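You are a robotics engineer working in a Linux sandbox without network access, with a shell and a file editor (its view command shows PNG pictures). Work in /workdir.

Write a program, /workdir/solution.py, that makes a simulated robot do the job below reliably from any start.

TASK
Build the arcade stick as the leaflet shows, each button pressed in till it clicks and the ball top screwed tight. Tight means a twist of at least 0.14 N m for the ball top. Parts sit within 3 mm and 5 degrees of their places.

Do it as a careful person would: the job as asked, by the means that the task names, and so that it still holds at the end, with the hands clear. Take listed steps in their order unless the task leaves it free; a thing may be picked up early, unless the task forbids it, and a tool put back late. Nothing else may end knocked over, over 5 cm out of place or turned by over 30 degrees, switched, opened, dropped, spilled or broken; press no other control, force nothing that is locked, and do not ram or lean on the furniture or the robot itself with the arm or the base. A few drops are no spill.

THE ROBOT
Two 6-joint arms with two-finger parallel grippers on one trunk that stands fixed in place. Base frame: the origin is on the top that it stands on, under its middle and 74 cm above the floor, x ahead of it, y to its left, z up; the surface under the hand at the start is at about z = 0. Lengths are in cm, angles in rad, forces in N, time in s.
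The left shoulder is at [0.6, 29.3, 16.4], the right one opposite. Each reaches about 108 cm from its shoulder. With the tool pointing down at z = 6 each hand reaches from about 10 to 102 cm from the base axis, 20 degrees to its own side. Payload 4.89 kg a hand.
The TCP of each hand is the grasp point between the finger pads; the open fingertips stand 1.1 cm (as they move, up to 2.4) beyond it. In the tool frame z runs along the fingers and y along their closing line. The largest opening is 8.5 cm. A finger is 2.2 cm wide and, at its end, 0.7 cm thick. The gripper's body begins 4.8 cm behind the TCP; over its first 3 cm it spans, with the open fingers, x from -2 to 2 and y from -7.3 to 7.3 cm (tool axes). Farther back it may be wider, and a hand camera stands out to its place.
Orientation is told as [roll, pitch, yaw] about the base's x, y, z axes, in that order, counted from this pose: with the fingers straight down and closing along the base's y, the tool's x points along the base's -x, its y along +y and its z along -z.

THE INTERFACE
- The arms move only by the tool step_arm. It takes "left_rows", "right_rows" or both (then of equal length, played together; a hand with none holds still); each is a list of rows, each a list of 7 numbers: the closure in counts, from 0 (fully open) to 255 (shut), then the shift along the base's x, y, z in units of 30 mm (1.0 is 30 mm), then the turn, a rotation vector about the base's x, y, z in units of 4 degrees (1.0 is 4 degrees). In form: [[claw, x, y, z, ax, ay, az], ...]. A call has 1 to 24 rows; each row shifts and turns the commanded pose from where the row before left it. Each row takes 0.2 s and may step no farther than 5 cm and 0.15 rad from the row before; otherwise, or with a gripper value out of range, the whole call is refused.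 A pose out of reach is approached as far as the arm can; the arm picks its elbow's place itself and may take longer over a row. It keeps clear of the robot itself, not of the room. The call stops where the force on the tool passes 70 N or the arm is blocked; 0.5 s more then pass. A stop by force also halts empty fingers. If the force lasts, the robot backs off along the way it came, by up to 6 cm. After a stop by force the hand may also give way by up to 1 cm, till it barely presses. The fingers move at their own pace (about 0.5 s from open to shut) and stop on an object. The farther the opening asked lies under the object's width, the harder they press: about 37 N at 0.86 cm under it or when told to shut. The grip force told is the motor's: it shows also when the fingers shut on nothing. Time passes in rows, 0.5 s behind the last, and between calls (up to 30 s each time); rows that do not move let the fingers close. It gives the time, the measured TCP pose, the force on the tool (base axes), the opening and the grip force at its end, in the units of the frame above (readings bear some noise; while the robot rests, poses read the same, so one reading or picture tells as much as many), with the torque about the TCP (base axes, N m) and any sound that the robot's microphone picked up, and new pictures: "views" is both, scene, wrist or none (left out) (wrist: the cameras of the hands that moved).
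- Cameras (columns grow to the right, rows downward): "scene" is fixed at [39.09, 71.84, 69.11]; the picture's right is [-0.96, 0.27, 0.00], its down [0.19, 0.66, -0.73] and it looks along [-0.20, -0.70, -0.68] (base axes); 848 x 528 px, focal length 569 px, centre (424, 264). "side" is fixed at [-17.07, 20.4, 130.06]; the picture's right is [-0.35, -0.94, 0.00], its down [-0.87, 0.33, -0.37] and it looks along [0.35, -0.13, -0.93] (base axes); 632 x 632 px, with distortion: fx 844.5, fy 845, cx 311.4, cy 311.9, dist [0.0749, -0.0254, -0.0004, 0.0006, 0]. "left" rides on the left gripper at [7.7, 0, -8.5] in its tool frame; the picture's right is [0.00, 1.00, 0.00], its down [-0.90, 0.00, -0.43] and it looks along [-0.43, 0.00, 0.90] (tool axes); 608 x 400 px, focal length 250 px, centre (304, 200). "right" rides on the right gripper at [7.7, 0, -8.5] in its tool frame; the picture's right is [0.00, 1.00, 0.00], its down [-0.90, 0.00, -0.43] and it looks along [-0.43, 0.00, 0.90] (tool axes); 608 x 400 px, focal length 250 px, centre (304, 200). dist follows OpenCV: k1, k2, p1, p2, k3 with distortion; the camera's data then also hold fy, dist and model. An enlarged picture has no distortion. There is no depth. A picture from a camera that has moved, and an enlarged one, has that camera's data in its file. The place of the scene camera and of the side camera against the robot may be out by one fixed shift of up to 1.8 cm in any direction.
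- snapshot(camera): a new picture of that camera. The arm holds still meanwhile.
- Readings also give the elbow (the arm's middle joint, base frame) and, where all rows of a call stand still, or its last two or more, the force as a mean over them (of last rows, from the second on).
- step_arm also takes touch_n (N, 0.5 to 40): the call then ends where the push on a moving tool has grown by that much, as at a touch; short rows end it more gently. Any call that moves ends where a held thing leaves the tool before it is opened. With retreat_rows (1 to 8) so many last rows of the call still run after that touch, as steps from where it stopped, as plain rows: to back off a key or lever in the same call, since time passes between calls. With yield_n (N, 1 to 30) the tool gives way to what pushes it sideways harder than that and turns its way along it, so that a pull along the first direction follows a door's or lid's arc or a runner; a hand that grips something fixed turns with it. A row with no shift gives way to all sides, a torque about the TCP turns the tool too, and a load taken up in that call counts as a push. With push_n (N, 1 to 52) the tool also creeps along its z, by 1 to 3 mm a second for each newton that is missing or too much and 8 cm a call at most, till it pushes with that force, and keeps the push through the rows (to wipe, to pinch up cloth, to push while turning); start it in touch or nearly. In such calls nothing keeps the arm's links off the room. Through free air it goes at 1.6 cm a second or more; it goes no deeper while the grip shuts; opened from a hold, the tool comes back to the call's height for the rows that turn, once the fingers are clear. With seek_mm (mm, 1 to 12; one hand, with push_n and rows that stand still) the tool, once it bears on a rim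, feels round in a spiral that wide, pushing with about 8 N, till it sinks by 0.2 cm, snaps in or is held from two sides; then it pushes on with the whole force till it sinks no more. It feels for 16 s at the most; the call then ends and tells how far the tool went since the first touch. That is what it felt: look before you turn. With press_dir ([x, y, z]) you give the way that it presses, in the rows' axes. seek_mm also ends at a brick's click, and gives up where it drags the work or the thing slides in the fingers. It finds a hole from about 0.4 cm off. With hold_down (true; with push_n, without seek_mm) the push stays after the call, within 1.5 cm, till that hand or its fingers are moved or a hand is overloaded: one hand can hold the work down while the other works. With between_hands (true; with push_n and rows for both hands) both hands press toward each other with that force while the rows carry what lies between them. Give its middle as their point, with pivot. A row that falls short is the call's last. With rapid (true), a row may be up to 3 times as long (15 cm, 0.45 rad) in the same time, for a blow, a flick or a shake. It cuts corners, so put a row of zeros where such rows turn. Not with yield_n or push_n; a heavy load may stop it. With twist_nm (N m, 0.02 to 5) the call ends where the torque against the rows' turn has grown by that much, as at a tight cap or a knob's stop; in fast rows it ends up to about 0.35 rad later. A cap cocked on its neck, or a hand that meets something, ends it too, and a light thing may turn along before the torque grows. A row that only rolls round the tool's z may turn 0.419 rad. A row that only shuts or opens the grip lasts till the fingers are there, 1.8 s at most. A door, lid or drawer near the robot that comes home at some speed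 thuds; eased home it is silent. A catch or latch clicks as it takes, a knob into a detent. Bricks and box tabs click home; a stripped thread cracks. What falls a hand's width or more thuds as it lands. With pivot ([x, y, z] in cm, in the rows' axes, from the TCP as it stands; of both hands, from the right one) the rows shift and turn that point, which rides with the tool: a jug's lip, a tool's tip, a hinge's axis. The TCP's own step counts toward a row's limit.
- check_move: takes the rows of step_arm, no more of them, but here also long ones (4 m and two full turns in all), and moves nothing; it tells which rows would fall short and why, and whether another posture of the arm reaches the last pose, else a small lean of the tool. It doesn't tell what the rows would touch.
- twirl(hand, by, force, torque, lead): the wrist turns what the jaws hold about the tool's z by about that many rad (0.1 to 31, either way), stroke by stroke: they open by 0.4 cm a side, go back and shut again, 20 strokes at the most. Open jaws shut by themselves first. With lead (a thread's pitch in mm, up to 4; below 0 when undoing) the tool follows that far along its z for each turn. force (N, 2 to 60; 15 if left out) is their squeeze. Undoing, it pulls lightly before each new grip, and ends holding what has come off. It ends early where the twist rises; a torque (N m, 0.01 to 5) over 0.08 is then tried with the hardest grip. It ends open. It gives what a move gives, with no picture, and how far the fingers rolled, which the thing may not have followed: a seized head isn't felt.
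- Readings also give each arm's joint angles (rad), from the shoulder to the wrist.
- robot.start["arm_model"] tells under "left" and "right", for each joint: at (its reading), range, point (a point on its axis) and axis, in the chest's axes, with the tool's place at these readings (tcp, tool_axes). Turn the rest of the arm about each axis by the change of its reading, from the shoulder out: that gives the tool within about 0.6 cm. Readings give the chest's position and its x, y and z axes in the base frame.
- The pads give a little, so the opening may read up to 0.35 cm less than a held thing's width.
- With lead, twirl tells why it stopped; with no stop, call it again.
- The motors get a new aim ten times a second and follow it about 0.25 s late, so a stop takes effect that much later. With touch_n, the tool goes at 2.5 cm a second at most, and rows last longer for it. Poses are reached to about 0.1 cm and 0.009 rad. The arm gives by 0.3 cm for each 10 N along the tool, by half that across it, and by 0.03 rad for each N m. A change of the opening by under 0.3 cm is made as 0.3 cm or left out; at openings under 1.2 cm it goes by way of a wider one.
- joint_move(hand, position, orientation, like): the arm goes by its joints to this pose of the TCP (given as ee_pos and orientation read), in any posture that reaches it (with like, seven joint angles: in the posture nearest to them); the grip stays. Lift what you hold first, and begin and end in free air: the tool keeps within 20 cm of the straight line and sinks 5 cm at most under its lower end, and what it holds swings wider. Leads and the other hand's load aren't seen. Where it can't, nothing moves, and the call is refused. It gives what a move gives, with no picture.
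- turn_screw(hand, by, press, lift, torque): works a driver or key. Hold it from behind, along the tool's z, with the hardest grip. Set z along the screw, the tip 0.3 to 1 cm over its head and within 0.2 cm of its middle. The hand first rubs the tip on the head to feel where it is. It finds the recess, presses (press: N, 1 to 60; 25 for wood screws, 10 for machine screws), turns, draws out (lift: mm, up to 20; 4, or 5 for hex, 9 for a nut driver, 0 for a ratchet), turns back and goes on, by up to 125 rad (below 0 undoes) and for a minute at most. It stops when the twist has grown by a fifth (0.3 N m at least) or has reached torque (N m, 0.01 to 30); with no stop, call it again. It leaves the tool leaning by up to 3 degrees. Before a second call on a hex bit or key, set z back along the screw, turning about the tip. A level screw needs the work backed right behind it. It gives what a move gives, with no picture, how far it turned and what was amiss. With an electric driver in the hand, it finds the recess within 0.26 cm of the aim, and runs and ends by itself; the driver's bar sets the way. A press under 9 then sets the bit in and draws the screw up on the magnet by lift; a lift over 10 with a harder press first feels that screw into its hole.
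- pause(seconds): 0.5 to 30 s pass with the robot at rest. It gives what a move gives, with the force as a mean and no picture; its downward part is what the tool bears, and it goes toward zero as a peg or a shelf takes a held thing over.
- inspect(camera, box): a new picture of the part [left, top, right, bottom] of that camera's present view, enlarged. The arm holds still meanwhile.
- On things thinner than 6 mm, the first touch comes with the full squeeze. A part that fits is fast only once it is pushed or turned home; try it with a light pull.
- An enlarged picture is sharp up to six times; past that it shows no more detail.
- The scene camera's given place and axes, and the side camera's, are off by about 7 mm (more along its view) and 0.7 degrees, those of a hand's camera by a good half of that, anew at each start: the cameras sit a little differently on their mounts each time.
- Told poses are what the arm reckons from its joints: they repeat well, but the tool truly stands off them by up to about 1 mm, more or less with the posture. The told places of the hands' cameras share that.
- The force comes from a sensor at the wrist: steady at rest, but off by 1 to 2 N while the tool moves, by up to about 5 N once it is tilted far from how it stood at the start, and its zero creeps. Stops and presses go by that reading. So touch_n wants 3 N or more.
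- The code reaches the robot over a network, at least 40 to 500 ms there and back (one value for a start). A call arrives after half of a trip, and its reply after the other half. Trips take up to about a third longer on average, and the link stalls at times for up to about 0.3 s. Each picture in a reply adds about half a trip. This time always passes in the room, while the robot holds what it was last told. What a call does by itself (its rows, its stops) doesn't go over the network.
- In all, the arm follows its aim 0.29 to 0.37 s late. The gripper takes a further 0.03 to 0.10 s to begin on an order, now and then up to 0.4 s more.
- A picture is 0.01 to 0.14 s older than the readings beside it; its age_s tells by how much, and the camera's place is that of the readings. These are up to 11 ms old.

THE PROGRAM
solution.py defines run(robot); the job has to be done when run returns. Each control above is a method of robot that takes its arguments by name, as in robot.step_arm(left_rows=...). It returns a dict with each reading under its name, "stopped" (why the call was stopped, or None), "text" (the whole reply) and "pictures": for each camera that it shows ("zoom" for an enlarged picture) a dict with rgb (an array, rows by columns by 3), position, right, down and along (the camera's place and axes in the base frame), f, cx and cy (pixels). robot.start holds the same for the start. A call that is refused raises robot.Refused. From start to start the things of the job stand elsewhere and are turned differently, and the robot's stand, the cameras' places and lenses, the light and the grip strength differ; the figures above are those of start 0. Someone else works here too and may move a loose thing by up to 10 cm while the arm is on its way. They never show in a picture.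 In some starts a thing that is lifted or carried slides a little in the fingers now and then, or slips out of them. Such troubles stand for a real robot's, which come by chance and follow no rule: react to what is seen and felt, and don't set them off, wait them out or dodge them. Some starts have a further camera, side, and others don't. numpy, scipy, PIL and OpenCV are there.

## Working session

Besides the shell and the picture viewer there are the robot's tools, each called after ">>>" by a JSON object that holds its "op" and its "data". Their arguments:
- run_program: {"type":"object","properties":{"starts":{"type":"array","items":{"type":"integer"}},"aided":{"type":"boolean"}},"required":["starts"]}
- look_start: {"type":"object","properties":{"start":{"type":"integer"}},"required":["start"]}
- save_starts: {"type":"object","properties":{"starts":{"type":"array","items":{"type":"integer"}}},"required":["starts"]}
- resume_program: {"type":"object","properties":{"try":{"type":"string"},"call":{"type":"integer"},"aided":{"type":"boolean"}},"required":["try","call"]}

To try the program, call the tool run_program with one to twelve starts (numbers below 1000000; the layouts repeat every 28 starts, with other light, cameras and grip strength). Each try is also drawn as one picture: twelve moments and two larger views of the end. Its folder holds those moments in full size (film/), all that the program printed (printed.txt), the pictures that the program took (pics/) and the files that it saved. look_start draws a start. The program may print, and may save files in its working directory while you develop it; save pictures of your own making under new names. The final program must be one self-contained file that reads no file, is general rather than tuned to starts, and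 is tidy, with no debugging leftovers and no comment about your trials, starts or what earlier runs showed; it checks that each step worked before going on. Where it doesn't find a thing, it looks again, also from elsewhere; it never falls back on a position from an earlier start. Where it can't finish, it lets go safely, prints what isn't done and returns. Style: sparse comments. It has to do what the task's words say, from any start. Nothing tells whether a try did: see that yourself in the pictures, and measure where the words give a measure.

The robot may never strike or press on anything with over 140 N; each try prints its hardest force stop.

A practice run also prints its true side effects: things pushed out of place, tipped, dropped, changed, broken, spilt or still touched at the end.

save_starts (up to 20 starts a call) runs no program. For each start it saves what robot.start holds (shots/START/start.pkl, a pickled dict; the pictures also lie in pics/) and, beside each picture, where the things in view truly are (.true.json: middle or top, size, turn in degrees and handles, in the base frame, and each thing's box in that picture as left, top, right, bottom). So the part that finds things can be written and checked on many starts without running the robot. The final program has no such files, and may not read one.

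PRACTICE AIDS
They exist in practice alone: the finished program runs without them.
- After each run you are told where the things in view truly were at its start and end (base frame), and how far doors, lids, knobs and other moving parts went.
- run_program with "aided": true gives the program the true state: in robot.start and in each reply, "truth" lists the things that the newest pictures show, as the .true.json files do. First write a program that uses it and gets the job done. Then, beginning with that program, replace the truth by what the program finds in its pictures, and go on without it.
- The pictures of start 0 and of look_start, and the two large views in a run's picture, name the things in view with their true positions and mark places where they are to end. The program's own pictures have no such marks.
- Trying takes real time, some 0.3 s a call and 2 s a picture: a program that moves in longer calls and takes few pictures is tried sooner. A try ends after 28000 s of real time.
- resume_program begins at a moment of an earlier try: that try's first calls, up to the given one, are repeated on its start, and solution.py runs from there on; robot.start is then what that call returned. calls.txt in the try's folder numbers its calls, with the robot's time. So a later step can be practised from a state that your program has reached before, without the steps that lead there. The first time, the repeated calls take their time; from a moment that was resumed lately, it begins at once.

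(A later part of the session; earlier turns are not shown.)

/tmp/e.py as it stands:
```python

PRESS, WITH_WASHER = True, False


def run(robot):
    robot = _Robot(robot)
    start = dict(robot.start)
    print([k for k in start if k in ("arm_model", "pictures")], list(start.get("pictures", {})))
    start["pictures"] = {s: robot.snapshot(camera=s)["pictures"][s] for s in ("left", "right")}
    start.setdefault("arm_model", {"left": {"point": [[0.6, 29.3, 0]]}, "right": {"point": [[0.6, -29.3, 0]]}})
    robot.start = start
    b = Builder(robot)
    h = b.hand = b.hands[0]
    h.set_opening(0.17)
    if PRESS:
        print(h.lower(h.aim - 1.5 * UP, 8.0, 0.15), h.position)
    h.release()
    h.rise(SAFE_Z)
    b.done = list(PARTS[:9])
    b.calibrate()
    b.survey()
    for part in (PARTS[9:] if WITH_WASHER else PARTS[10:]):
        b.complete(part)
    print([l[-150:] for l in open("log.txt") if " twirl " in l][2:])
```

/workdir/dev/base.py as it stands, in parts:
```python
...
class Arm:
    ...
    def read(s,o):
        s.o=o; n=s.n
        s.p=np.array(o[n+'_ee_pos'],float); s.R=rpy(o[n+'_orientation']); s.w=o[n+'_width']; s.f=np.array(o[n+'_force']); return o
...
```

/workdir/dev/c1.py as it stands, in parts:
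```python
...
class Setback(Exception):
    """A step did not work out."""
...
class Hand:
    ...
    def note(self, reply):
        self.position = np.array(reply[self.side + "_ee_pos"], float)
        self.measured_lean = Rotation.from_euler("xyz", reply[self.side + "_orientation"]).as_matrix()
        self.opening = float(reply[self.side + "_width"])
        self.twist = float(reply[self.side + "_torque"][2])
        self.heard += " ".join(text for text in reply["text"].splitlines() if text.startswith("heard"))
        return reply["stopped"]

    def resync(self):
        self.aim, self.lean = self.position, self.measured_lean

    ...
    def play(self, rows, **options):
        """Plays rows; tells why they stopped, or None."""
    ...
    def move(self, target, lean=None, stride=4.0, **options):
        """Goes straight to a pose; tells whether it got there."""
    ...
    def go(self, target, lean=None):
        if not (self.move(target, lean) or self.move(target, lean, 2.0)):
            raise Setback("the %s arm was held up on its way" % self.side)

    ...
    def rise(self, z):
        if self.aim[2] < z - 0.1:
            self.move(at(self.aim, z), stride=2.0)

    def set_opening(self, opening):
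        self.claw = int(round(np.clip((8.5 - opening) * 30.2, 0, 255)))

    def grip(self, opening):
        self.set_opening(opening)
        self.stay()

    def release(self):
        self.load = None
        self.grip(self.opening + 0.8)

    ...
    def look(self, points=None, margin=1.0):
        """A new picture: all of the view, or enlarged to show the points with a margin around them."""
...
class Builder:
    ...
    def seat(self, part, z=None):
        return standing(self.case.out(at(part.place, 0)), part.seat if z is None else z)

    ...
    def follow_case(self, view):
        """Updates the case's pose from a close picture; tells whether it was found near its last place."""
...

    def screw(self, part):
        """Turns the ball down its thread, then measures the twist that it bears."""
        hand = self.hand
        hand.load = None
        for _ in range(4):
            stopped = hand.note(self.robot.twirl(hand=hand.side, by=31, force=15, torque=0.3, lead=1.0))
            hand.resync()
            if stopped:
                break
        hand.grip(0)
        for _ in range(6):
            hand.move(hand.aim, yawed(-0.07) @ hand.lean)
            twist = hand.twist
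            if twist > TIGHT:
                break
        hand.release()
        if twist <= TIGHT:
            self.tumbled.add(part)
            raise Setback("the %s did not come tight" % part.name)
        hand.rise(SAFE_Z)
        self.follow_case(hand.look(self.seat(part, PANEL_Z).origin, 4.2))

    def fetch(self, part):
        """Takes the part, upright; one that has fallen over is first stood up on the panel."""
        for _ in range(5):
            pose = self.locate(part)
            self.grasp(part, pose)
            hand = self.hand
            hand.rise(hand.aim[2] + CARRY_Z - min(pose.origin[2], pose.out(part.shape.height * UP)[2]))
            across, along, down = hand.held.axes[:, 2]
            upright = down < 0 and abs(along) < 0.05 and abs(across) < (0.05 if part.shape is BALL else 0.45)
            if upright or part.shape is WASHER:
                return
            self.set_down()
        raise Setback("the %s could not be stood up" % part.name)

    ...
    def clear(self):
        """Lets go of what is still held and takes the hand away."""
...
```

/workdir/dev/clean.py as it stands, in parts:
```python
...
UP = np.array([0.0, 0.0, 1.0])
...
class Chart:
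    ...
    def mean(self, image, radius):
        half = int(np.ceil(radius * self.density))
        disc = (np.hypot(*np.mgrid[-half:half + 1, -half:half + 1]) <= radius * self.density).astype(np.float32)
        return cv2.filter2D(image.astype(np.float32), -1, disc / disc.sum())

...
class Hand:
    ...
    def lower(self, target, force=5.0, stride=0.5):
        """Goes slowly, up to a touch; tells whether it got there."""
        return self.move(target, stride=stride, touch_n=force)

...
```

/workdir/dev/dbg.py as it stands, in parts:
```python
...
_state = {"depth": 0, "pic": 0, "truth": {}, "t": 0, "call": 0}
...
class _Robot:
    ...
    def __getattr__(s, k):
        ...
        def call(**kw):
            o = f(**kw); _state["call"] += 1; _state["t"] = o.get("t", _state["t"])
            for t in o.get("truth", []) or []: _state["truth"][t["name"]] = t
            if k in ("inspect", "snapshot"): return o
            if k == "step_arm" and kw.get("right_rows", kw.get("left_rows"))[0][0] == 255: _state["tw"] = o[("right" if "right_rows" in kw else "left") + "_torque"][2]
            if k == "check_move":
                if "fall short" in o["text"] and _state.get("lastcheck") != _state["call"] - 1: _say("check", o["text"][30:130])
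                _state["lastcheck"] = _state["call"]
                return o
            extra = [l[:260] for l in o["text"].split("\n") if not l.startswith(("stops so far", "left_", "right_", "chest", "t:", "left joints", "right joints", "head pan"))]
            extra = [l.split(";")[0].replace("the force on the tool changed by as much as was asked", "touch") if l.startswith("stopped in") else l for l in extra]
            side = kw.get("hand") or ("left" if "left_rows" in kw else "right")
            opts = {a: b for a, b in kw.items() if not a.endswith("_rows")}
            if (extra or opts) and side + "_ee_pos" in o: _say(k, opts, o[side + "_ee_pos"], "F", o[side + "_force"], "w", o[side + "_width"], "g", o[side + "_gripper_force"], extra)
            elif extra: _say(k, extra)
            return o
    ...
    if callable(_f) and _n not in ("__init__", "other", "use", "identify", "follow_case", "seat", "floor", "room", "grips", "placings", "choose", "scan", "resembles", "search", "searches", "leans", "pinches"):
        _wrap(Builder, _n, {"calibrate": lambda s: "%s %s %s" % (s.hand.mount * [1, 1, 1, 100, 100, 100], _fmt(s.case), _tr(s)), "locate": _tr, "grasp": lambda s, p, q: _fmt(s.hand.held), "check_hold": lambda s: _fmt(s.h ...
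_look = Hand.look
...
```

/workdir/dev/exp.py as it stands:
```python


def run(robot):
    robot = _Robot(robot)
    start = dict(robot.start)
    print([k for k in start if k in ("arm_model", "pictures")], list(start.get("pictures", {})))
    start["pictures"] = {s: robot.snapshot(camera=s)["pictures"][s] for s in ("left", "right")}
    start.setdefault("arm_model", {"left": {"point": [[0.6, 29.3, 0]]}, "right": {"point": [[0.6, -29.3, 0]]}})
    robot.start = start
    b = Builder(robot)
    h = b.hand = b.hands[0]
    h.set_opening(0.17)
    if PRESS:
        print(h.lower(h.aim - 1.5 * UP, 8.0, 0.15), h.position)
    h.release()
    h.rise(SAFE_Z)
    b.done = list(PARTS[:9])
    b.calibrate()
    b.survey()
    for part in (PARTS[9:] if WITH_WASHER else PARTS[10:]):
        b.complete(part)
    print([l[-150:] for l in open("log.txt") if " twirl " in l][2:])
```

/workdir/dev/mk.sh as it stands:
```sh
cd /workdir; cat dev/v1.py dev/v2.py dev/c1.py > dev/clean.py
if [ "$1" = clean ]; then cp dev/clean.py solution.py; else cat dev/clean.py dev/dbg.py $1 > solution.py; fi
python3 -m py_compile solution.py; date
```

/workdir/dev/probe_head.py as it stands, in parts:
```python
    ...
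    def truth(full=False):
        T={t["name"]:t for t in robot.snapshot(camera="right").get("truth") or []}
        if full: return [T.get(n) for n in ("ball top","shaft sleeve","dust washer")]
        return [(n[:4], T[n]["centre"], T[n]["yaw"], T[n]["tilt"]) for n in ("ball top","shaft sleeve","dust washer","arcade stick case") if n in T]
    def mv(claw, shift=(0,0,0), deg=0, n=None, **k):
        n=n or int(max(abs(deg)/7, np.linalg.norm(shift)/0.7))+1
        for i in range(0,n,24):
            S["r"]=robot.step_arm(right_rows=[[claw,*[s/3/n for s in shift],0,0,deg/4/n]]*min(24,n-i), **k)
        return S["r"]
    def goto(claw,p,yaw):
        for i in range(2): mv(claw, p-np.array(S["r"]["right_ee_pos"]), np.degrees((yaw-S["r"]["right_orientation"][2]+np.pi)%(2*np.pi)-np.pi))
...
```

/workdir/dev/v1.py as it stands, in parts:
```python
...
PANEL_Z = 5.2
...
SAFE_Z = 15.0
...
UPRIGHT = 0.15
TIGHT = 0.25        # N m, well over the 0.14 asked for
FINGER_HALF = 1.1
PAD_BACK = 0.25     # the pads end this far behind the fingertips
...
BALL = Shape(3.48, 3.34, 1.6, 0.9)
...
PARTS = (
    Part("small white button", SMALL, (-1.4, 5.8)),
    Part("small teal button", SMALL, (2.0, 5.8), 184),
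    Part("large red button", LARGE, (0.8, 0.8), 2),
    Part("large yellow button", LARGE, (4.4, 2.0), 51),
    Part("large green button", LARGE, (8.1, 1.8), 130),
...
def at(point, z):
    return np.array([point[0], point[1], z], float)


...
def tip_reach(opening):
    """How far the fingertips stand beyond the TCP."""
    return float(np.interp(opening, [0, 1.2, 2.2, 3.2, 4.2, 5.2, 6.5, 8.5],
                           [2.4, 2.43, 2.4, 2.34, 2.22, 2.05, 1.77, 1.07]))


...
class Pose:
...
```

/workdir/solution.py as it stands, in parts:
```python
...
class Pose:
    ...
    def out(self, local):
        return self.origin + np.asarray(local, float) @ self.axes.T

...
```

>>> {"op": "resume_program", "data": {"try": "runs/030_start106", "call": 277}}

```text
start 106: the program ran to its end; ended at 582 s after 62 calls; force stops 0; side effects: none; picture: runs/043_start106/film.png
truly, at the start (base frame, cm): arcade stick case middle [25.1, 8.3, 4.3], turned -97.0 degrees; shaft sleeve middle [23.3, 39.7, 1.6], turned 138.0 degrees; dust washer middle [25.0, 32.8, 1.7], turned -90.0 degrees; large red button middle [30.6, -19.0, 1.9], turned -90.0 degrees; large yellow button middle [30.6, -24.6, 1.9], turned -90.0 degrees; large green button middle [24.8, -13.4, 1.9], turned -90.0 degrees; large blue button middle [24.8, -24.6, 1.9], turned -90.0 degrees; large orange button middle [23.7, -19.8, 1.9], turned -179.0 degrees; large purple button middle [30.6, -13.4, 1.9], turned -90.0 degrees; small white button middle [31.0, 30.0, 1.9], turned -90.0 degrees; small teal button middle [30.4, 40.0, 1.9], turned -161.0 degrees; ball top middle [25.0, 27.6, 2.3], turned -90.0 degrees; arcade stick leaflet middle [52.7, -3.1, 13.3], turned -93.0 degrees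; button tray middle [28.0, -19.0, 1.5], turned -90.0 degrees; lever tray middle [28.0, 33.0, 1.5], turned -90.0 degrees; orange t-shirt middle [29.8, -43.0, 3.0], its own corners (two of the hem, then the upper outer ends) [[22.1, -41.0, 0.2], [28.8, -45.9, 0.5], [28.6, -51.6, 0.1], [24.3, -34.1, 0.1]], the middle of its top edge [39.6, -45.5, 0.9], 18% lying open
truly, at the end (base frame, cm): arcade stick case middle [16.4, 6.2, 4.3], turned -97.0 degrees; shaft sleeve middle [16.8, 14.0, 6.4], turned 114.0 degrees; dust washer middle [25.0, 32.8, 1.7], turned -90.0 degrees; large red button middle [17.1, 5.3, 4.6], turned -55.0 degrees; large yellow button middle [17.8, 1.6, 4.6], turned -89.0 degrees; large green button middle [17.1, -2.1, 4.6], turned -93.0 degrees; large blue button middle [13.3, 6.2, 4.6], turned -52.0 degrees; large orange button middle [14.0, 2.5, 4.6], turned -180.0 degrees; large purple button middle [13.3, -1.2, 4.6], turned -90.0 degrees; small white button middle [22.3, 6.8, 4.6], turned -91.0 degrees; small teal button middle [21.9, 3.5, 4.6], turned -164.0 degrees; ball top middle [16.8, 14.0, 9.3], turned -74.0 degrees; lever tray middle [28.0, 33.0, 1.5], turned -90.0 degrees; button tray middle [28.0, -19.0, 1.5], turned -90.0 degrees; arcade stick leaflet middle [52.7, -3.1, 13.3], turned -93.0 degrees
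['pictures', 'arm_model'] []
False [16.74 14.09  9.01]
["14.05, 11.13] F [0.3, -0.1, 0.2] w 5.04 g 0.1 ['fingers rolled: 11.17', 'strokes: 6', 'stopped: the twist at the wrist rose to the torque asked for']\n"]
```

```bash
cd /workdir && python3 - <<'E'
s=open('dev/exp.py').read()
s=s.replace('''    if PRESS:
        print(h.lower(h.aim - 1.5 * UP, 8.0, 0.15), h.position)
''','''    def F(tag):
        r = robot.pause(seconds=0.5); print(tag, r["right_ee_pos"], r["right_force"])
    F("start")
    exec(PRESS)
    F("end")
''')
open('dev/exp.py','w').write(s)
E
cat > dev/mkexp.sh <<'E'
cd /workdir; (echo; echo "PRESS, WITH_WASHER = \"$1\", $2"; cat dev/exp.py) > /tmp/e.py; sh dev/mk.sh /tmp/e.py
E
sh dev/mkexp.sh "h.move(h.aim+[-0.1,-0.05,0]); F(1); h.move(h.aim+[-0.1,-0.05,0])" False
```

```text
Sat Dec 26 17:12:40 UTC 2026
```

>>> {"op": "resume_program", "data": {"try": "runs/028_start51", "call": 267}}

```text
start 51: the program ran to its end; ended at 590 s after 70 calls; force stops 0; side effects: none; picture: runs/044_start51/film.png
truly, at the start (base frame, cm): arcade stick case middle [22.9, 7.1, 4.3], turned -47.0 degrees; shaft sleeve middle [25.9, 38.3, 1.6], turned -88.0 degrees; dust washer middle [26.1, 32.9, 1.7], turned -88.0 degrees; large red button middle [30.6, -19.0, 1.9], turned -90.0 degrees; large yellow button middle [30.6, -24.6, 1.9], turned -90.0 degrees; large green button middle [24.8, -13.4, 1.9], turned -90.0 degrees; large blue button middle [24.8, -24.6, 1.9], turned -90.0 degrees; large orange button middle [23.3, -19.6, 1.9], turned -69.0 degrees; large purple button middle [30.6, -13.4, 1.9], turned -90.0 degrees; small white button middle [32.2, 30.3, 1.9], turned -88.0 degrees; small teal button middle [32.6,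 38.5, 1.9], turned 88.0 degrees; ball top middle [26.3, 27.7, 2.3], turned -88.0 degrees; arcade stick leaflet middle [50.0, 12.1, 13.3], turned -89.0 degrees; game board middle [58.0, 23.0, 58.6], turned -90.0 degrees; button tray middle [28.0, -19.0, 1.5], turned -90.0 degrees; lever tray middle [29.1, 33.2, 1.5], turned -88.0 degrees
truly, at the end (base frame, cm): arcade stick case middle [22.8, 7.1, 4.3], turned -46.0 degrees; shaft sleeve middle [17.0, 12.3, 6.4], turned -83.0 degrees; dust washer middle [26.1, 32.9, 1.7], turned -88.0 degrees; large red button middle [23.9, 7.1, 4.6], turned -55.0 degrees; large yellow button middle [27.3, 5.3, 4.6], turned -90.0 degrees; large green button middle [29.7, 2.5, 4.6], turned -89.0 degrees; large blue button middle [20.8, 4.6, 4.6], turned -67.0 degrees; large orange button middle [24.2, 2.9, 4.6], turned -68.0 degrees; large purple button middle [26.6, 0.1, 4.6], turned -89.0 degrees; small white button middle [26.0, 12.1, 4.6], turned -87.0 degrees; small teal button middle [28.3, 9.7, 4.6], turned 88.0 degrees; ball top middle [16.9, 12.3, 9.3], turned 3.0 degrees; lever tray middle [29.1, 33.2, 1.5], turned -88.0 degrees; arcade stick leaflet middle [50.0, 12.1, 13.3], turned -89.0 degrees; button tray middle [28.0, -19.0, 1.5], turned -90.0 degrees
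['pictures', 'arm_model'] []
start [17.15, 12.36, 9.43] [-0.5, 0.0, 0.9]
1 [17.09, 12.36, 9.45] [2.3, 1.0, 0.5]
end [17.08, 12.37, 9.43] [3.5, 1.4, 0.0]
["12.3, 10.85] F [0.4, -0.4, -0.1] w 5.08 g 0.1 ['fingers rolled: 9.826', 'strokes: 6', 'stopped: the twist at the wrist rose to the torque asked for']\n"]
```

```bash
cd /workdir && sh dev/mkexp.sh "h.move(h.aim, yawed(0.08) @ h.lean)" False
```

```text
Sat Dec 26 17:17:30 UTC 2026
```

>>> {"op": "resume_program", "data": {"try": "runs/028_start51", "call": 267}}

```text
start 51: the program ran to its end; ended at 587 s after 68 calls; force stops 0; side effects: none; picture: runs/045_start51/film.png
truly, at the start (base frame, cm): arcade stick case middle [22.9, 7.1, 4.3], turned -47.0 degrees; shaft sleeve middle [25.9, 38.3, 1.6], turned -88.0 degrees; dust washer middle [26.1, 32.9, 1.7], turned -88.0 degrees; large red button middle [30.6, -19.0, 1.9], turned -90.0 degrees; large yellow button middle [30.6, -24.6, 1.9], turned -90.0 degrees; large green button middle [24.8, -13.4, 1.9], turned -90.0 degrees; large blue button middle [24.8, -24.6, 1.9], turned -90.0 degrees; large orange button middle [23.3, -19.6, 1.9], turned -69.0 degrees; large purple button middle [30.6, -13.4, 1.9], turned -90.0 degrees; small white button middle [32.2, 30.3, 1.9], turned -88.0 degrees; small teal button middle [32.6, 38.5, 1.9], turned 88.0 degrees; ball top middle [26.3, 27.7, 2.3], turned -88.0 degrees; arcade stick leaflet middle [50.0, 12.1, 13.3], turned -89.0 degrees; game board middle [58.0, 23.0, 58.6], turned -90.0 degrees; button tray middle [28.0, -19.0, 1.5], turned -90.0 degrees; lever tray middle [29.1, 33.2, 1.5], turned -88.0 degrees
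truly, at the end (base frame, cm): arcade stick case middle [22.8, 7.1, 4.3], turned -46.0 degrees; shaft sleeve middle [16.9, 12.3, 6.4], turned -85.0 degrees; dust washer middle [26.1, 32.9, 1.7], turned -88.0 degrees; large red button middle [23.9, 7.1, 4.6], turned -55.0 degrees; large yellow button middle [27.2, 5.3, 4.6], turned -90.0 degrees; large green button middle [29.7, 2.5, 4.6], turned -89.0 degrees; large blue button middle [20.8, 4.7, 4.6], turned -67.0 degrees; large orange button middle [24.2, 2.9, 4.6], turned -68.0 degrees; large purple button middle [26.6, 0.1, 4.6], turned -89.0 degrees; small white button middle [26.0, 12.1, 4.6], turned -87.0 degrees; small teal button middle [28.3, 9.7, 4.6], turned 88.0 degrees; ball top middle [16.9, 12.3, 9.3], turned 9.0 degrees; lever tray middle [29.1, 33.2, 1.5], turned -88.0 degrees; arcade stick leaflet middle [50.0, 12.1, 13.3], turned -89.0 degrees; button tray middle [28.0, -19.0, 1.5], turned -90.0 degrees
['pictures', 'arm_model'] []
start [17.15, 12.36, 9.43] [-0.5, 0.0, 0.9]
end [17.15, 12.36, 9.43] [0.0, -0.4, 0.8]
["12.26, 10.88] F [0.5, 0.1, -0.3] w 5.08 g 0.1 ['fingers rolled: 9.826', 'strokes: 6', 'stopped: the twist at the wrist rose to the torque asked for']\n"]
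```

```bash
cd /workdir && (cat dev/probe_head.py; echo '    gate("0")') > solution.py
```

```text
(no output)
```

>>> {"op": "resume_program", "data": {"try": "runs/028_start67", "call": 332, "aided": true}}

```text
start 67: the program ran to its end; ended at 620 s after 7 calls; force stops 0; side effects: none; picture: runs/046_start67/film.png
truly, at the start (base frame, cm): arcade stick case middle [26.4, 6.6, 4.3], turned -76.0 degrees; shaft sleeve middle [25.2, 40.8, 1.6], turned -75.0 degrees; dust washer middle [25.0, 32.8, 1.7], turned -90.0 degrees; large red button middle [30.6, -19.0, 1.9], turned -90.0 degrees; large yellow button middle [30.6, -24.6, 1.9], turned -90.0 degrees; large green button middle [24.8, -13.4, 1.9], turned -90.0 degrees; large blue button middle [24.8, -24.6, 1.9], turned -90.0 degrees; large orange button middle [24.8, -19.0, 1.9], turned -90.0 degrees; large purple button middle [30.6, -13.4, 1.9], turned -90.0 degrees; small white button middle [31.0, 30.0, 1.9], turned -90.0 degrees; small teal button middle [28.8, 38.3, 1.9], turned 74.0 degrees; ball top middle [25.0, 27.6, 2.3], turned -90.0 degrees; arcade stick leaflet middle [53.8, 16.1, 13.3], turned -103.0 degrees; button tray middle [28.0, -19.0, 1.5], turned -90.0 degrees; lever tray middle [28.0, 33.0, 1.5], turned -90.0 degrees; orange t-shirt middle [29.8, -43.0, 3.0], its own corners (two of the hem, then the upper outer ends) [[22.1, -41.0, 0.2], [28.8, -45.9, 0.5], [28.6, -51.6, 0.1], [24.3, -34.1, 0.1]], the middle of its top edge [39.6, -45.5, 0.9], 18% lying open
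truly, at the end (base frame, cm): arcade stick case middle [26.4, 6.6, 4.3], turned -76.0 degrees; shaft sleeve middle [23.9, 14.0, 6.4], turned -71.0 degrees; dust washer middle [23.9, 13.9, 5.3], turned -90.0 degrees; large red button middle [27.3, 6.0, 4.6], turned -124.0 degrees; large yellow button middle [29.4, 2.8, 4.6], turned -123.0 degrees; large green button middle [30.1, -0.8, 4.6], turned -56.0 degrees; large blue button middle [23.4, 5.5, 4.6], turned -55.0 degrees; large orange button middle [25.5, 2.3, 4.6], turned -87.0 degrees; large purple button middle [26.2, -1.4, 4.6], turned -54.0 degrees; small white button middle [31.6, 9.4, 4.6], turned -91.0 degrees; small teal button middle [32.5, 6.1, 4.6], turned 75.0 degrees; ball top middle [23.9, 14.0, 9.3], turned -141.0 degrees; lever tray middle [28.0, 33.0, 1.5], turned -90.0 degrees; arcade stick leaflet middle [53.8, 16.1, 13.3], turned -103.0 degrees; button tray middle [28.0, -19.0, 1.5], turned -90.0 degrees
0 gate [0.03, 0.34] [('ball', [23.9, 14.0, 9.3], -141.0, 0), ('shaf', [23.9, 14.0, 6.4], -71.0, 0), ('dust', [23.9, 13.9, 5.3], -90.0, 0), ('arca', [26.4, 6.6, 4.3], -76.0, 0)]
```

>>> {"op": "resume_program", "data": {"try": "runs/029_start75", "call": 320, "aided": true}}

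```text
start 75: the program ran to its end; ended at 609 s after 11 calls; force stops 0; side effects: none; picture: runs/047_start75/film.png
truly, at the start (base frame, cm): arcade stick case middle [24.0, 4.4, 4.3], turned 13.0 degrees; shaft sleeve middle [26.2, 40.5, 1.6], turned 16.0 degrees; dust washer middle [25.7, 32.6, 1.7], turned -80.0 degrees; large red button middle [30.6, -19.0, 1.9], turned -90.0 degrees; large yellow button middle [30.6, -24.6, 1.9], turned -90.0 degrees; large green button middle [23.3, -13.0, 1.9], turned 89.0 degrees; large blue button middle [24.8, -24.6, 1.9], turned -90.0 degrees; large orange button middle [24.8, -19.0, 1.9], turned -90.0 degrees; large purple button middle [30.6, -13.4, 1.9], turned -90.0 degrees; small white button middle [32.1, 30.9, 1.9], turned -80.0 degrees; small teal button middle [31.5, 39.7, 1.9], turned 71.0 degrees; ball top middle [26.7, 27.5, 2.3], turned -80.0 degrees; arcade stick leaflet middle [52.6, 3.6, 13.3], turned -82.0 degrees; game board middle [58.0, 23.0, 58.6], turned -90.0 degrees; burnt processor middle [58.0, 25.0, 57.1], turned -90.0 degrees; heat sink middle [58.0, 25.0, 58.5], turned -90.0 degrees
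truly, at the end (base frame, cm): arcade stick case middle [21.3, 12.2, 4.3], turned 16.0 degrees; shaft sleeve middle [13.9, 9.5, 6.4], turned 22.0 degrees; dust washer middle [14.0, 9.5, 5.3], turned -45.0 degrees; large red button middle [21.8, 13.2, 4.6], turned -52.0 degrees; large yellow button middle [25.0, 15.3, 4.6], turned -90.0 degrees; large green button middle [28.6, 16.1, 4.6], turned 90.0 degrees; large blue button middle [22.5, 9.3, 4.6], turned -52.0 degrees; large orange button middle [25.7, 11.5, 4.6], turned -90.0 degrees; large purple button middle [29.3, 12.3, 4.6], turned -90.0 degrees; small white button middle [18.4, 17.4, 4.6], turned -72.0 degrees; small teal button middle [21.6, 18.3, 4.6], turned 67.0 degrees; ball top middle [13.9, 9.5, 9.3], turned -85.0 degrees; lever tray middle [28.7, 33.4, 1.5], turned -80.0 degrees; button tray middle [28.0, -19.0, 1.5], turned -90.0 degrees; arcade stick leaflet middle [52.6, 3.6, 13.3], turned -82.0 degrees
0 gate [0.02, 0.02, 0.02, 0.01, 0.02, 0.02] [('ball', [13.9, 9.5, 9.3], -85.0, 0), ('shaf', [13.9, 9.5, 6.4], 22.0, 0), ('dust', [14.0, 9.5, 5.3], -45.0, 0), ('arca', [21.3, 12.2, 4.3], 16.0, 0)]
```

>>> {"op": "resume_program", "data": {"try": "runs/015_start10", "call": 350, "aided": true}}

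```text
start 10: the program ran to its end; ended at 590 s after 7 calls; force stops 0; side effects: none; picture: runs/048_start10/film.png
truly, at the start (base frame, cm): arcade stick case middle [24.3, -9.5, 4.3], turned 9.0 degrees; shaft sleeve middle [22.4, 23.8, 1.6], turned -157.0 degrees; dust washer middle [25.0, 17.8, 1.7], turned -90.0 degrees; large red button middle [30.6, -34.0, 1.9], turned -90.0 degrees; large yellow button middle [30.6, -39.6, 1.9], turned -90.0 degrees; large green button middle [24.8, -28.4, 1.9], turned -90.0 degrees; large blue button middle [24.8, -39.6, 1.9], turned -90.0 degrees; large orange button middle [24.8, -34.0, 1.9], turned -90.0 degrees; large purple button middle [30.6, -28.4, 1.9], turned -90.0 degrees; small white button middle [31.0, 15.0, 1.9], turned -90.0 degrees; small teal button middle [32.2, 21.9, 1.9], turned 148.0 degrees; ball top middle [25.0, 12.6, 2.3], turned -90.0 degrees; arcade stick leaflet middle [53.9, -16.6, 13.3], turned -87.0 degrees; button tray middle [28.0, -34.0, 1.5], turned -90.0 degrees; orange t-shirt middle [29.9, -58.0, 3.0], its own corners (two of the hem, then the upper outer ends) [[22.1, -55.9, 0.2], [28.8, -60.9, 0.5], [28.6, -66.5, 0.1], [24.3, -49.1, 0.1]], the middle of its top edge [39.6, -60.5, 0.9], 18% lying open; lever tray middle [28.0, 18.0, 1.5], turned -90.0 degrees
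truly, at the end (base frame, cm): arcade stick case middle [24.2, -9.7, 4.3], turned 10.0 degrees; shaft sleeve middle [16.6, -11.6, 6.4], turned -157.0 degrees; dust washer middle [16.6, -11.7, 5.3], turned -135.0 degrees; large red button middle [24.9, -8.7, 4.6], turned -124.0 degrees; large yellow button middle [28.2, -7.0, 4.6], turned -89.0 degrees; large green button middle [31.9, -6.5, 4.6], turned -89.0 degrees; large blue button middle [25.1, -12.7, 4.6], turned -87.0 degrees; large orange button middle [28.5, -10.9, 4.6], turned -89.0 degrees; large purple button middle [32.2, -10.4, 4.6], turned -87.0 degrees; small white button middle [21.8, -4.2, 4.6], turned -87.0 degrees; small teal button middle [25.2, -3.6, 4.6], turned 142.0 degrees; ball top middle [16.6, -11.6, 9.3], turned -127.0 degrees; button tray middle [28.0, -34.0, 1.5], turned -90.0 degrees; lever tray middle [28.0, 18.0, 1.5], turned -90.0 degrees; arcade stick leaflet middle [53.9, -16.6, 13.3], turned -87.0 degrees
0 gate [0.03, 0.31] [('ball', [16.6, -11.6, 9.3], -127.0, 0), ('shaf', [16.6, -11.6, 6.4], -157.0, 0), ('dust', [16.6, -11.7, 5.3], -135.0, 0), ('arca', [24.2, -9.7, 4.3], 10.0, 0)]
```

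```bash
cd /workdir && (cat dev/probe_head.py; cat <<'E'
    def yaws():
        T={t["name"]:t for t in robot.snapshot(camera="right").get("truth") or []}
        c=T["arcade stick case"]["yaw"]
        return [T[n]["yaw"]-c for n in ("ball top","shaft sleeve","dust washer")]
    def gate2():
        b,s,w=yaws()
        mv(255); mv(255,deg=-64-b); out=[]; done=0
        for i in range(5):
            r=mv(255,deg=-4); done+=4; out.append(r["right_torque"][2])
            if out[-1]>0.25: break
        mv(255,deg=done); mv(110)
        return s,w,"BLOCKED" if max(out)>0.25 else "",out
    print(gate2())
    for i in range(24):
        c=np.array(S["r"]["right_ee_pos"])
        goto(110,np.array([*c[:2],7.55]),Y0); r=mv(175); r=mv(175,deg=10); f=r["right_force"]; mv(110); goto(110,np.array([*c[:2],P0[2]]),Y0)
        print(i,f,gate2())
E
) > solution.py
```

```text
(no output)
```

>>> {"op": "resume_program", "data": {"try": "runs/028_start51", "call": 312, "aided": true}}

```text
start 51: the program ran to its end; ended at 1041 s after 412 calls; force stops 0; side effects: none; picture: runs/049_start51/film.png
truly, at the start (base frame, cm): arcade stick case middle [22.9, 7.1, 4.3], turned -47.0 degrees; shaft sleeve middle [25.9, 38.3, 1.6], turned -88.0 degrees; dust washer middle [26.1, 32.9, 1.7], turned -88.0 degrees; large red button middle [30.6, -19.0, 1.9], turned -90.0 degrees; large yellow button middle [30.6, -24.6, 1.9], turned -90.0 degrees; large green button middle [24.8, -13.4, 1.9], turned -90.0 degrees; large blue button middle [24.8, -24.6, 1.9], turned -90.0 degrees; large orange button middle [23.3, -19.6, 1.9], turned -69.0 degrees; large purple button middle [30.6, -13.4, 1.9], turned -90.0 degrees; small white button middle [32.2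, 30.3, 1.9], turned -88.0 degrees; small teal button middle [32.6, 38.5, 1.9], turned 88.0 degrees; ball top middle [26.3, 27.7, 2.3], turned -88.0 degrees; arcade stick leaflet middle [50.0, 12.1, 13.3], turned -89.0 degrees; game board middle [58.0, 23.0, 58.6], turned -90.0 degrees; button tray middle [28.0, -19.0, 1.5], turned -90.0 degrees; lever tray middle [29.1, 33.2, 1.5], turned -88.0 degrees
truly, at the end (base frame, cm): arcade stick case middle [22.3, 7.1, 4.3], turned -46.0 degrees; shaft sleeve middle [16.5, 12.2, 6.4], turned 122.0 degrees; dust washer middle [16.4, 12.2, 5.3], turned 168.0 degrees; large red button middle [23.4, 7.1, 4.6], turned -55.0 degrees; large green button middle [29.2, 2.5, 4.6], turned -89.0 degrees; large blue button middle [20.3, 4.6, 4.6], turned -67.0 degrees; large orange button middle [23.7, 2.9, 4.6], turned -68.0 degrees; large purple button middle [26.1, 0.1, 4.6], turned -89.0 degrees; small white button middle [25.5, 12.1, 4.6], turned -87.0 degrees; small teal button middle [27.8, 9.7, 4.6], turned 88.0 degrees; ball top middle [16.4, 12.3, 9.3], turned -111.0 degrees; lever tray middle [29.1, 33.1, 1.5], turned -88.0 degrees; arcade stick leaflet middle [50.0, 12.1, 13.3], turned -89.0 degrees; button tray middle [28.0, -19.0, 1.5], turned -90.0 degrees
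(-41.0, 4.0, 'BLOCKED', [0.01, 0.04, 0.56])
0 [-0.4, -3.9, 5.9] (-35.0, 10.0, '', [0.04, 0.02, 0.03, 0.04, 0.02])
1 [0.2, -3.4, 5.8] (-25.0, 20.0, '', [0.05, 0.04, 0.03, 0.05, 0.04])
2 [2.8, -6.9, 6.5] (-20.0, 29.0, '', [0.03, 0.06, 0.04, 0.04, 0.04])
3 [-0.3, -6.0, 3.8] (-12.0, 38.0, '', [0.04, 0.04, 0.05, 0.03, 0.04])
4 [-1.0, -4.4, 3.4] (1.0, 47.0, '', [0.04, 0.05, 0.05, 0.06, 0.05])
5 [-0.8, -6.5, 6.1] (10.0, 55.0, '', [0.04, 0.07, 0.03, 0.05, 0.04])
6 [2.8, -4.8, 5.5] (16.0, 61.0, '', [0.05, 0.07, 0.04, 0.05, 0.04])
7 [0.5, -1.9, 5.9] (26.0, 71.0, '', [0.04, 0.06, 0.07, 0.04, 0.07])
8 [3.2, -3.5, 5.6] (26.0, 80.0, '', [0.02, 0.05, 0.04, 0.03, 0.05])
9 [0.7, -1.8, 3.1] (35.0, 89.0, '', [0.04, 0.04, 0.05, 0.05, 0.03])
10 [3.2, -2.9, 5.4] (44.0, 97.0, '', [0.03, 0.05, 0.05, 0.06, 0.05])
11 [0.9, -1.8, 5.9] (51.0, 107.0, '', [0.05, 0.02, 0.03, 0.05, 0.03])
12 [0.2, -2.4, 5.4] (67.0, 117.0, '', [0.04, 0.04, 0.05, 0.02, 0.05])
13 [-0.8, -2.3, 3.6] (74.0, 128.0, '', [0.03, -0.03, 0.05, 0.02, 0.04])
14 [-0.3, -1.2, 4.8] (84.0, 134.0, '', [0.03, 0.04, 0.02, 0.03, 0.03])
15 [0.2, -0.6, 2.5] (92.0, 142.0, '', [0.04, 0.05, 0.05, 0.06, 0.05])
16 [2.0, 1.4, 4.5] (102.0, 151.0, '', [0.02, 0.02, 0.02, 0.04, 0.03])
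17 [1.1, -0.5, 3.5] (115.0, 160.0, '', [0.06, 0.01, 0.04, 0.05, 0.07])
18 [0.7, -0.1, 3.1] (124.0, 170.0, 'BLOCKED', [0.77])
19 [-0.1, -1.4, 4.7] (125.0, 178.0, '', [0.05, 0.04, 0.04, 0.03, 0.04])
20 [1.2, 3.0, 3.9] (136.0, 186.0, '', [0.01, 0.02, 0.04, 0.04, 0.03])
21 [1.5, 1.3, 4.6] (151.0, 195.0, '', [0.03, 0.03, 0.08, 0.05, 0.06])
22 [-2.2, -0.1, 5.8] (154.0, 204.0, '', [0.04, 0.04, 0.09, 0.06, 0.08])
23 [2.2, 5.1, 2.2] (168.0, 214.0, '', [0.03, 0.03, 0.08, 0.06, 0.09])
```

```bash
cd /workdir && python3 - <<'E'
import numpy as np
B=np.array([-41.3,211,5,5.7,-167,124]); OK=np.array([-35,-25,-20,-12,1,10,16,26,35,44,51,67,74,84,92,102,115,136,151,154,168,-37,-39,-44,-45])
res=[]
for n in range(4,65):
    P=360/n; z=np.exp(2j*np.pi*B/P).mean(); c=np.angle(z)/2/np.pi*P
    d=lambda x:np.abs((x-c+P/2)%P-P/2)
    res.append((abs(z),n,round(P,2),round(c,2),d(B).round(1).tolist(),np.sort(d(OK))[:4].round(1).tolist()))
for r in sorted(res)[::-1][:5]: print(r)
E
grep -n "def tip_reach" -A6 dev/v1.py; grep -n "def hand_points" -A16 dev/v1.py
```

```text
(np.float64(0.8087150811391572), 63, 5.71, np.float64(-0.92), [0.4, 0.5, 0.2, 0.9, 0.4, 0.8], [0.1, 0.2, 0.2, 0.2])
(np.float64(0.7845512425714997), 37, 9.73, np.float64(-3.02), [0.6, 0.0, 1.7, 1.0, 1.4, 0.5], [0.2, 0.4, 0.6, 0.7])
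(np.float64(0.7769141962006346), 46, 7.83, np.float64(-1.94), [0.2, 1.6, 0.9, 0.2, 0.7, 0.7], [0.0, 0.1, 0.4, 0.4])
(np.float64(0.7716274367706026), 21, 17.14, np.float64(5.44), [4.7, 0.2, 0.4, 0.3, 1.0, 1.4], [0.0, 0.3, 0.8, 1.0])
(np.float64(0.7442672857349572), 54, 6.67, np.float64(-1.55), [0.2, 0.8, 0.1, 0.6, 1.2, 1.1], [0.1, 0.2, 0.8, 0.8])
117:def tip_reach(opening):
118-    """How far the fingertips stand beyond the TCP."""
119-    return float(np.interp(opening, [0, 1.2, 2.2, 3.2, 4.2, 5.2, 6.5, 8.5],
120-                           [2.4, 2.43, 2.4, 2.34, 2.22, 2.05, 1.77, 1.07]))
121-
122-
123-def hand_boxes(opening):
137:def hand_points(opening):
138-    """Points all over the hand, its camera and its flange."""
139-    boxes = hand_boxes(opening) + [((5.5, -2.2, -11), (10, 2.2, -6.5)), ((-5.5, -5.5, -24), (5.5, 5.5, -17))]
140-    return np.concatenate([np.stack(np.meshgrid(*np.linspace(low, high, 5).T), -1).reshape(-1, 3)
141-                           for low, high in boxes])
142-
143-
144-@dataclass
145-class Pose:
146-    origin: np.ndarray
147-    axes: np.ndarray
148-
149-    def out(self, local):
150-        return self.origin + np.asarray(local, float) @ self.axes.T
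151-
152-    def into(self, world):
153-        return (np.asarray(world, float) - self.origin) @ self.axes
```

```bash
cd /workdir && (cat dev/probe_head.py; cat <<'E'
    print("zero", S["r"]["right_torque"][2], P0, Y0)
    for back in (0, 10, 15, 10, 15, 20):
        z=mv(110)["right_torque"][2]; g=mv(255)["right_torque"][2]; rb=mv(255,deg=back)["right_torque"][2]; out=[]
        for i in range(12):
            out.append(mv(255,deg=-3)["right_torque"][2])
            if out[-1]>0.25 and 3*(i+1)>=back: break
        print(back,"open",z,"grip",g,"back",rb,out,truth()[0][2], truth()[-1][2])
E
) > solution.py
```

```text
(no output)
```

>>> {"op": "resume_program", "data": {"try": "runs/030_start107", "call": 311, "aided": true}}

```text
start 107: the program ran to its end; ended at 688 s after 56 calls; force stops 0; side effects: stick ball is still touched; picture: runs/050_start107/film.png
truly, at the start (base frame, cm): arcade stick case middle [22.9, 7.1, 4.3], turned -47.0 degrees; shaft sleeve middle [25.9, 38.3, 1.6], turned -88.0 degrees; dust washer middle [26.1, 32.9, 1.7], turned -88.0 degrees; large red button middle [30.6, -19.0, 1.9], turned -90.0 degrees; large yellow button middle [30.6, -24.6, 1.9], turned -90.0 degrees; large green button middle [24.8, -13.4, 1.9], turned -90.0 degrees; large blue button middle [24.8, -24.6, 1.9], turned -90.0 degrees; large orange button middle [23.3, -19.6, 1.9], turned -69.0 degrees; large purple button middle [30.6, -13.4, 1.9], turned -90.0 degrees; small white button middle [32.2, 30.3, 1.9], turned -88.0 degrees; small teal button middle [32.6, 38.5, 1.9], turned 88.0 degrees; ball top middle [26.3, 27.7, 2.3], turned -88.0 degrees; arcade stick leaflet middle [50.0, 12.1, 13.3], turned -89.0 degrees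; button tray middle [28.0, -19.0, 1.5], turned -90.0 degrees; game board middle [58.0, 23.0, 58.6], turned -90.0 degrees; lever tray middle [29.1, 33.2, 1.5], turned -88.0 degrees
truly, at the end (base frame, cm): arcade stick case middle [22.8, 7.1, 4.3], turned -46.0 degrees; shaft sleeve middle [17.0, 12.3, 6.4], turned -87.0 degrees; dust washer middle [16.9, 12.4, 5.3], turned -42.0 degrees; large red button middle [23.9, 7.1, 4.6], turned -54.0 degrees; large yellow button middle [27.3, 5.3, 4.6], turned -91.0 degrees; large green button middle [29.7, 2.5, 4.6], turned -91.0 degrees; large blue button middle [20.8, 4.7, 4.6], turned -67.0 degrees; large orange button middle [24.2, 2.9, 4.6], turned -67.0 degrees; large purple button middle [26.6, 0.1, 4.6], turned -89.0 degrees; small white button middle [26.0, 12.1, 4.6], turned -92.0 degrees; small teal button middle [28.3, 9.7, 4.6], turned 89.0 degrees; ball top middle [16.9, 12.3, 9.3], turned -36.0 degrees; lever tray middle [29.1, 33.2, 1.5], turned -88.0 degrees; arcade stick leaflet middle [50.0, 12.1, 13.3], turned -89.0 degrees; button tray middle [28.0, -19.0, 1.5], turned -90.0 degrees
zero -0.01 [16.96 12.3  10.68] 0.988
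0 open -0.01 grip -0.16 back 0.15 [0.4] -36.0 -46.0
10 open 0.0 grip 0.18 back -0.1 [0.35, 0.21, 0.39, 0.28] -37.0 -46.0
15 open -0.02 grip 0.11 back -0.19 [0.16, 0.24, 0.35, 0.31, 0.45] -35.0 -46.0
10 open -0.01 grip -0.03 back -0.28 [0.35, 0.39, 0.27, 0.5] -37.0 -46.0
15 open -0.01 grip -0.13 back -0.03 [0.3, 0.3, 0.21, 0.37, 0.45] -36.0 -46.0
20 open -0.01 grip 0.18 back -0.07 [0.22, 0.03, 0.28, 0.31, 0.15, 0.38, 0.38] -36.0 -46.0
```

>>> {"op": "resume_program", "data": {"try": "runs/028_start67", "call": 332, "aided": true}}

```text
start 67: the program ran to its end; ended at 677 s after 59 calls; force stops 0; side effects: stick ball is still touched; picture: runs/051_start67/film.png
truly, at the start (base frame, cm): arcade stick case middle [26.4, 6.6, 4.3], turned -76.0 degrees; shaft sleeve middle [25.2, 40.8, 1.6], turned -75.0 degrees; dust washer middle [25.0, 32.8, 1.7], turned -90.0 degrees; large red button middle [30.6, -19.0, 1.9], turned -90.0 degrees; large yellow button middle [30.6, -24.6, 1.9], turned -90.0 degrees; large green button middle [24.8, -13.4, 1.9], turned -90.0 degrees; large blue button middle [24.8, -24.6, 1.9], turned -90.0 degrees; large orange button middle [24.8, -19.0, 1.9], turned -90.0 degrees; large purple button middle [30.6, -13.4, 1.9], turned -90.0 degrees; small white button middle [31.0, 30.0, 1.9], turned -90.0 degrees; small teal button middle [28.8, 38.3, 1.9], turned 74.0 degrees; ball top middle [25.0, 27.6, 2.3], turned -90.0 degrees; arcade stick leaflet middle [53.8, 16.1, 13.3], turned -103.0 degrees; button tray middle [28.0, -19.0, 1.5], turned -90.0 degrees; lever tray middle [28.0, 33.0, 1.5], turned -90.0 degrees; orange t-shirt middle [29.8, -43.0, 3.0], its own corners (two of the hem, then the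 upper outer ends) [[22.1, -41.0, 0.2], [28.8, -45.9, 0.5], [28.6, -51.6, 0.1], [24.3, -34.1, 0.1]], the middle of its top edge [39.6, -45.5, 0.9], 18% lying open
truly, at the end (base frame, cm): arcade stick case middle [26.4, 6.6, 4.3], turned -76.0 degrees; shaft sleeve middle [23.9, 14.0, 6.4], turned -71.0 degrees; dust washer middle [23.9, 13.9, 5.3], turned -90.0 degrees; large red button middle [27.3, 6.0, 4.6], turned -124.0 degrees; large yellow button middle [29.4, 2.8, 4.6], turned -123.0 degrees; large green button middle [30.1, -0.8, 4.6], turned -56.0 degrees; large blue button middle [23.4, 5.5, 4.6], turned -55.0 degrees; large orange button middle [25.5, 2.3, 4.6], turned -87.0 degrees; large purple button middle [26.2, -1.4, 4.6], turned -54.0 degrees; small white button middle [31.6, 9.4, 4.6], turned -91.0 degrees; small teal button middle [32.5, 6.1, 4.6], turned 75.0 degrees; ball top middle [23.9, 14.0, 9.3], turned -144.0 degrees; lever tray middle [28.0, 33.0, 1.5], turned -90.0 degrees; arcade stick leaflet middle [53.8, 16.1, 13.3], turned -103.0 degrees; button tray middle [28.0, -19.0, 1.5], turned -90.0 degrees
zero 0.0 [23.9  14.05 10.7 ] -0.267
0 open 0.0 grip -0.02 back -0.02 [0.06, 0.31] -144.0 -76.0
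10 open 0.01 grip -0.03 back -0.03 [0.03, 0.04, 0.03, 0.35] -144.0 -76.0
15 open 0.0 grip -0.01 back 0.02 [0.03, 0.0, 0.03, 0.03, 0.03, 0.51] -144.0 -76.0
10 open 0.01 grip 0.01 back -0.02 [0.03, 0.02, 0.02, 0.55] -144.0 -76.0
15 open 0.01 grip 0.05 back -0.02 [0.04, 0.04, 0.02, 0.03, 0.12, 0.61] -144.0 -76.0
20 open 0.01 grip 0.01 back -0.03 [0.03, 0.03, 0.03, 0.03, 0.02, 0.03, 0.49] -144.0 -76.0
```

```bash
cd /workdir && cp dev/c1.py dev/c1_030.py && python3 - <<'E'
s=open('dev/c1.py').read()
a=s.index("    def screw(self, part):"); b=s.index("    def fetch(self, part):")
s=s[:a]+'''    def run_down(self):
        """Turns the ball down its thread; tells whether it came to a stop."""
        hand = self.hand
        for _ in range(4):
            stopped = hand.note(self.robot.twirl(hand=hand.side, by=31, force=15, torque=0.3, lead=1.0))
            hand.resync()
            if stopped:
                return True
        return False

    def tighten(self):
        """Eases the ball back and turns it home. A tight one takes a twist to turn, a blocked one only at its stop."""
        hand, twists = self.hand, []
        hand.grip(0)
        hand.swivel(0.25)
        while len(twists) < 6 or (len(twists) < 12 and twists[-1] < FINAL_TWIST):
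            hand.swivel(-0.05)
            twists.append(hand.twist)
        hand.release()
        return max(twists[:3]) > TIGHT and twists[-1] >= FINAL_TWIST

    def settle_stack(self):
        """Drags the washer round a little with the fingertips, to shift the sleeve under the ball."""
        hand, start = self.hand, self.hand.aim
        hand.grip(BALL.width + 1.4)
        hand.lower(at(start, PANEL_Z + tip_reach(BALL.width)))
        hand.grip(BALL.width - 0.8)
        hand.move(hand.aim + 0.1 * hand.lean[:, 0])
        hand.swivel(0.2)
        hand.grip(BALL.width + 1.4)
        hand.go(start)

    def screw(self, part):
        hand = self.hand
        hand.load = None
        for _ in range(6):
            if not self.run_down():
                self.tumbled.add(part)
                break
            if self.tighten():
                hand.rise(SAFE_Z)
                self.follow_case(hand.look(self.seat(part, PANEL_Z).origin, 4.2))
                return
            print("the %s stopped before it was tight" % part.name)
            self.settle_stack()
        raise Setback("the %s did not come tight" % part.name)

'''+s[b:]
s=s.replace('''    def set_opening(self, opening):''','''    def swivel(self, angle):
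        """Turns the hand a little about the vertical."""
        self.play([[self.claw, 0, 0, 0, 0, 0, angle / 2 / np.radians(4)]] * 2)
        self.resync()

    def set_opening(self, opening):''')
open('dev/c1.py','w').write(s)
v=open('dev/v1.py').read()
v=v.replace("TIGHT = 0.25        # N m, well over the 0.14 asked for\n","TIGHT = 0.14        # N m\nFINAL_TWIST = 0.25\n")
open('dev/v1.py','w').write(v)
d=open('dev/dbg.py').read()
d=d.replace('''== 255: _state["tw"] = o[("right" if "right_rows" in kw else "left") + "_torque"][2]''','''== 255: _state.setdefault("tws", []).append(o[("right" if "right_rows" in kw else "left") + "_torque"][2])''')
d=d.replace('''"screw": lambda s, p: "twist %.2f" % _state.get("tw", 0)''','''"tighten": lambda s: (str(_state["tws"][-14:]), _state["tws"].clear())[0], "run_down": lambda s: _state.setdefault("tws", []).clear()''')
open('dev/dbg.py','w').write(d)
E
cat > dev/exp2.py <<'E'


def run(robot):
    robot = _Robot(robot)
    start = dict(robot.start)
    start["pictures"] = {s: robot.snapshot(camera=s)["pictures"][s] for s in ("left", "right")}
    robot.start = start
    b = Builder(robot)
    h = b.hand = b.hands[0]
    b.case = Pose(np.array([20.0, 0, PANEL_Z]), np.eye(3))
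    b.follow_case = lambda view: True
    h.set_opening(h.opening)
    try: b.screw(PARTS[-1])
    finally: print("".join(l[:260] for l in open("log.txt") if " > " not in l))
E
sh dev/mk.sh dev/exp2.py
```

```text
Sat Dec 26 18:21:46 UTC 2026
```

>>> {"op": "resume_program", "data": {"try": "runs/028_start67", "call": 332}}

```text
start 67: the program ran to its end; ended at 736 s after 50 calls; force stops 0; side effects: none; picture: runs/052_start67/film.png
truly, at the start (base frame, cm): arcade stick case middle [26.4, 6.6, 4.3], turned -76.0 degrees; shaft sleeve middle [25.2, 40.8, 1.6], turned -75.0 degrees; dust washer middle [25.0, 32.8, 1.7], turned -90.0 degrees; large red button middle [30.6, -19.0, 1.9], turned -90.0 degrees; large yellow button middle [30.6, -24.6, 1.9], turned -90.0 degrees; large green button middle [24.8, -13.4, 1.9], turned -90.0 degrees; large blue button middle [24.8, -24.6, 1.9], turned -90.0 degrees; large orange button middle [24.8, -19.0, 1.9], turned -90.0 degrees; large purple button middle [30.6, -13.4, 1.9], turned -90.0 degrees; small white button middle [31.0, 30.0, 1.9], turned -90.0 degrees; small teal button middle [28.8, 38.3, 1.9], turned 74.0 degrees; ball top middle [25.0, 27.6, 2.3], turned -90.0 degrees; arcade stick leaflet middle [53.8, 16.1, 13.3], turned -103.0 degrees; button tray middle [28.0, -19.0, 1.5], turned -90.0 degrees; lever tray middle [28.0, 33.0, 1.5], turned -90.0 degrees; orange t-shirt middle [29.8, -43.0, 3.0], its own corners (two of the hem, then the upper outer ends) [[22.1, -41.0, 0.2], [28.8, -45.9, 0.5], [28.6, -51.6, 0.1], [24.3, -34.1, 0.1]], the middle of its top edge [39.6, -45.5, 0.9], 18% lying open
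truly, at the end (base frame, cm): arcade stick case middle [26.3, 6.6, 4.3], turned -76.0 degrees; shaft sleeve middle [23.8, 14.0, 6.4], turned -70.0 degrees; dust washer middle [23.9, 14.0, 5.3], turned -68.0 degrees; large red button middle [27.3, 6.1, 4.6], turned -124.0 degrees; large yellow button middle [29.3, 2.9, 4.6], turned -123.0 degrees; large green button middle [30.0, -0.8, 4.6], turned -56.0 degrees; large blue button middle [23.4, 5.5, 4.6], turned -55.0 degrees; large orange button middle [25.5, 2.3, 4.6], turned -87.0 degrees; large purple button middle [26.2, -1.3, 4.6], turned -54.0 degrees; small white button middle [31.6, 9.4, 4.6], turned -91.0 degrees; small teal button middle [32.4, 6.1, 4.6], turned 75.0 degrees; ball top middle [23.8, 14.1, 9.3], turned -35.0 degrees; lever tray middle [28.0, 33.0, 1.5], turned -90.0 degrees; arcade stick leaflet middle [53.8, 16.1, 13.3], turned -103.0 degrees; button tray middle [28.0, -19.0, 1.5], turned -90.0 degrees
the ball top stopped before it was tight
the ball top stopped before it was tight
  3  626   twirl {'hand': 'right', 'by': 31, 'force': 15, 'torque': 0.3, 'lead': 1.0} [23.87, 14.07, 10.73] F [-0.2, -0.2, 0.4] w 5.08 g 0.1 ['fingers rolled: 0.122', 'strokes: 2', 'stopped: the twist at the wrist rose to the torque asked for']
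  3  626  < run_down True None
 13  639  < tighten False [0.02, -0.01, 0.03, 0.03, 0.02, 0.03, 0.03, 0.03, 0.57]
 15  643   step_arm {'touch_n': 5.0} [23.87, 14.12, 7.5] F [-0.1, -0.4, 0.2] w 4.88 g 0.1 []
 21  662   twirl {'hand': 'right', 'by': 31, 'force': 15, 'torque': 0.3, 'lead': 1.0} [23.98, 14.04, 10.59] F [-0.2, -0.5, 0.1] w 5.08 g 0.0 ['fingers rolled: 0.122', 'strokes: 2', 'stopped: the twist at the wrist rose to the torque asked for']
 21  662  < run_down True None
 31  676  < tighten False [0.0, -0.01, 0.0, 0.02, 0.02, 0.01, 0.02, 0.02, 0.42]
 33  679   step_arm {'touch_n': 5.0} [23.99, 14.05, 7.5] F [0.1, -0.8, 0.2] w 4.88 g 0.0 []
 39  722   twirl {'hand': 'right', 'by': 31, 'force': 15, 'torque': 0.3, 'lead': 1.0} [23.85, 14.05, 10.38] F [0.1, -0.3, -0.1] w 5.04 g 0.1 ['fingers rolled: 4.677', 'strokes: 4', 'stopped: the twist at the wrist rose to the torque asked for']
 39  722  < run_down True None
 48  734  < tighten True [-0.07, -0.05, 0.22, 0.19, 0.28, 0.22, 0.4, 0.28]
```

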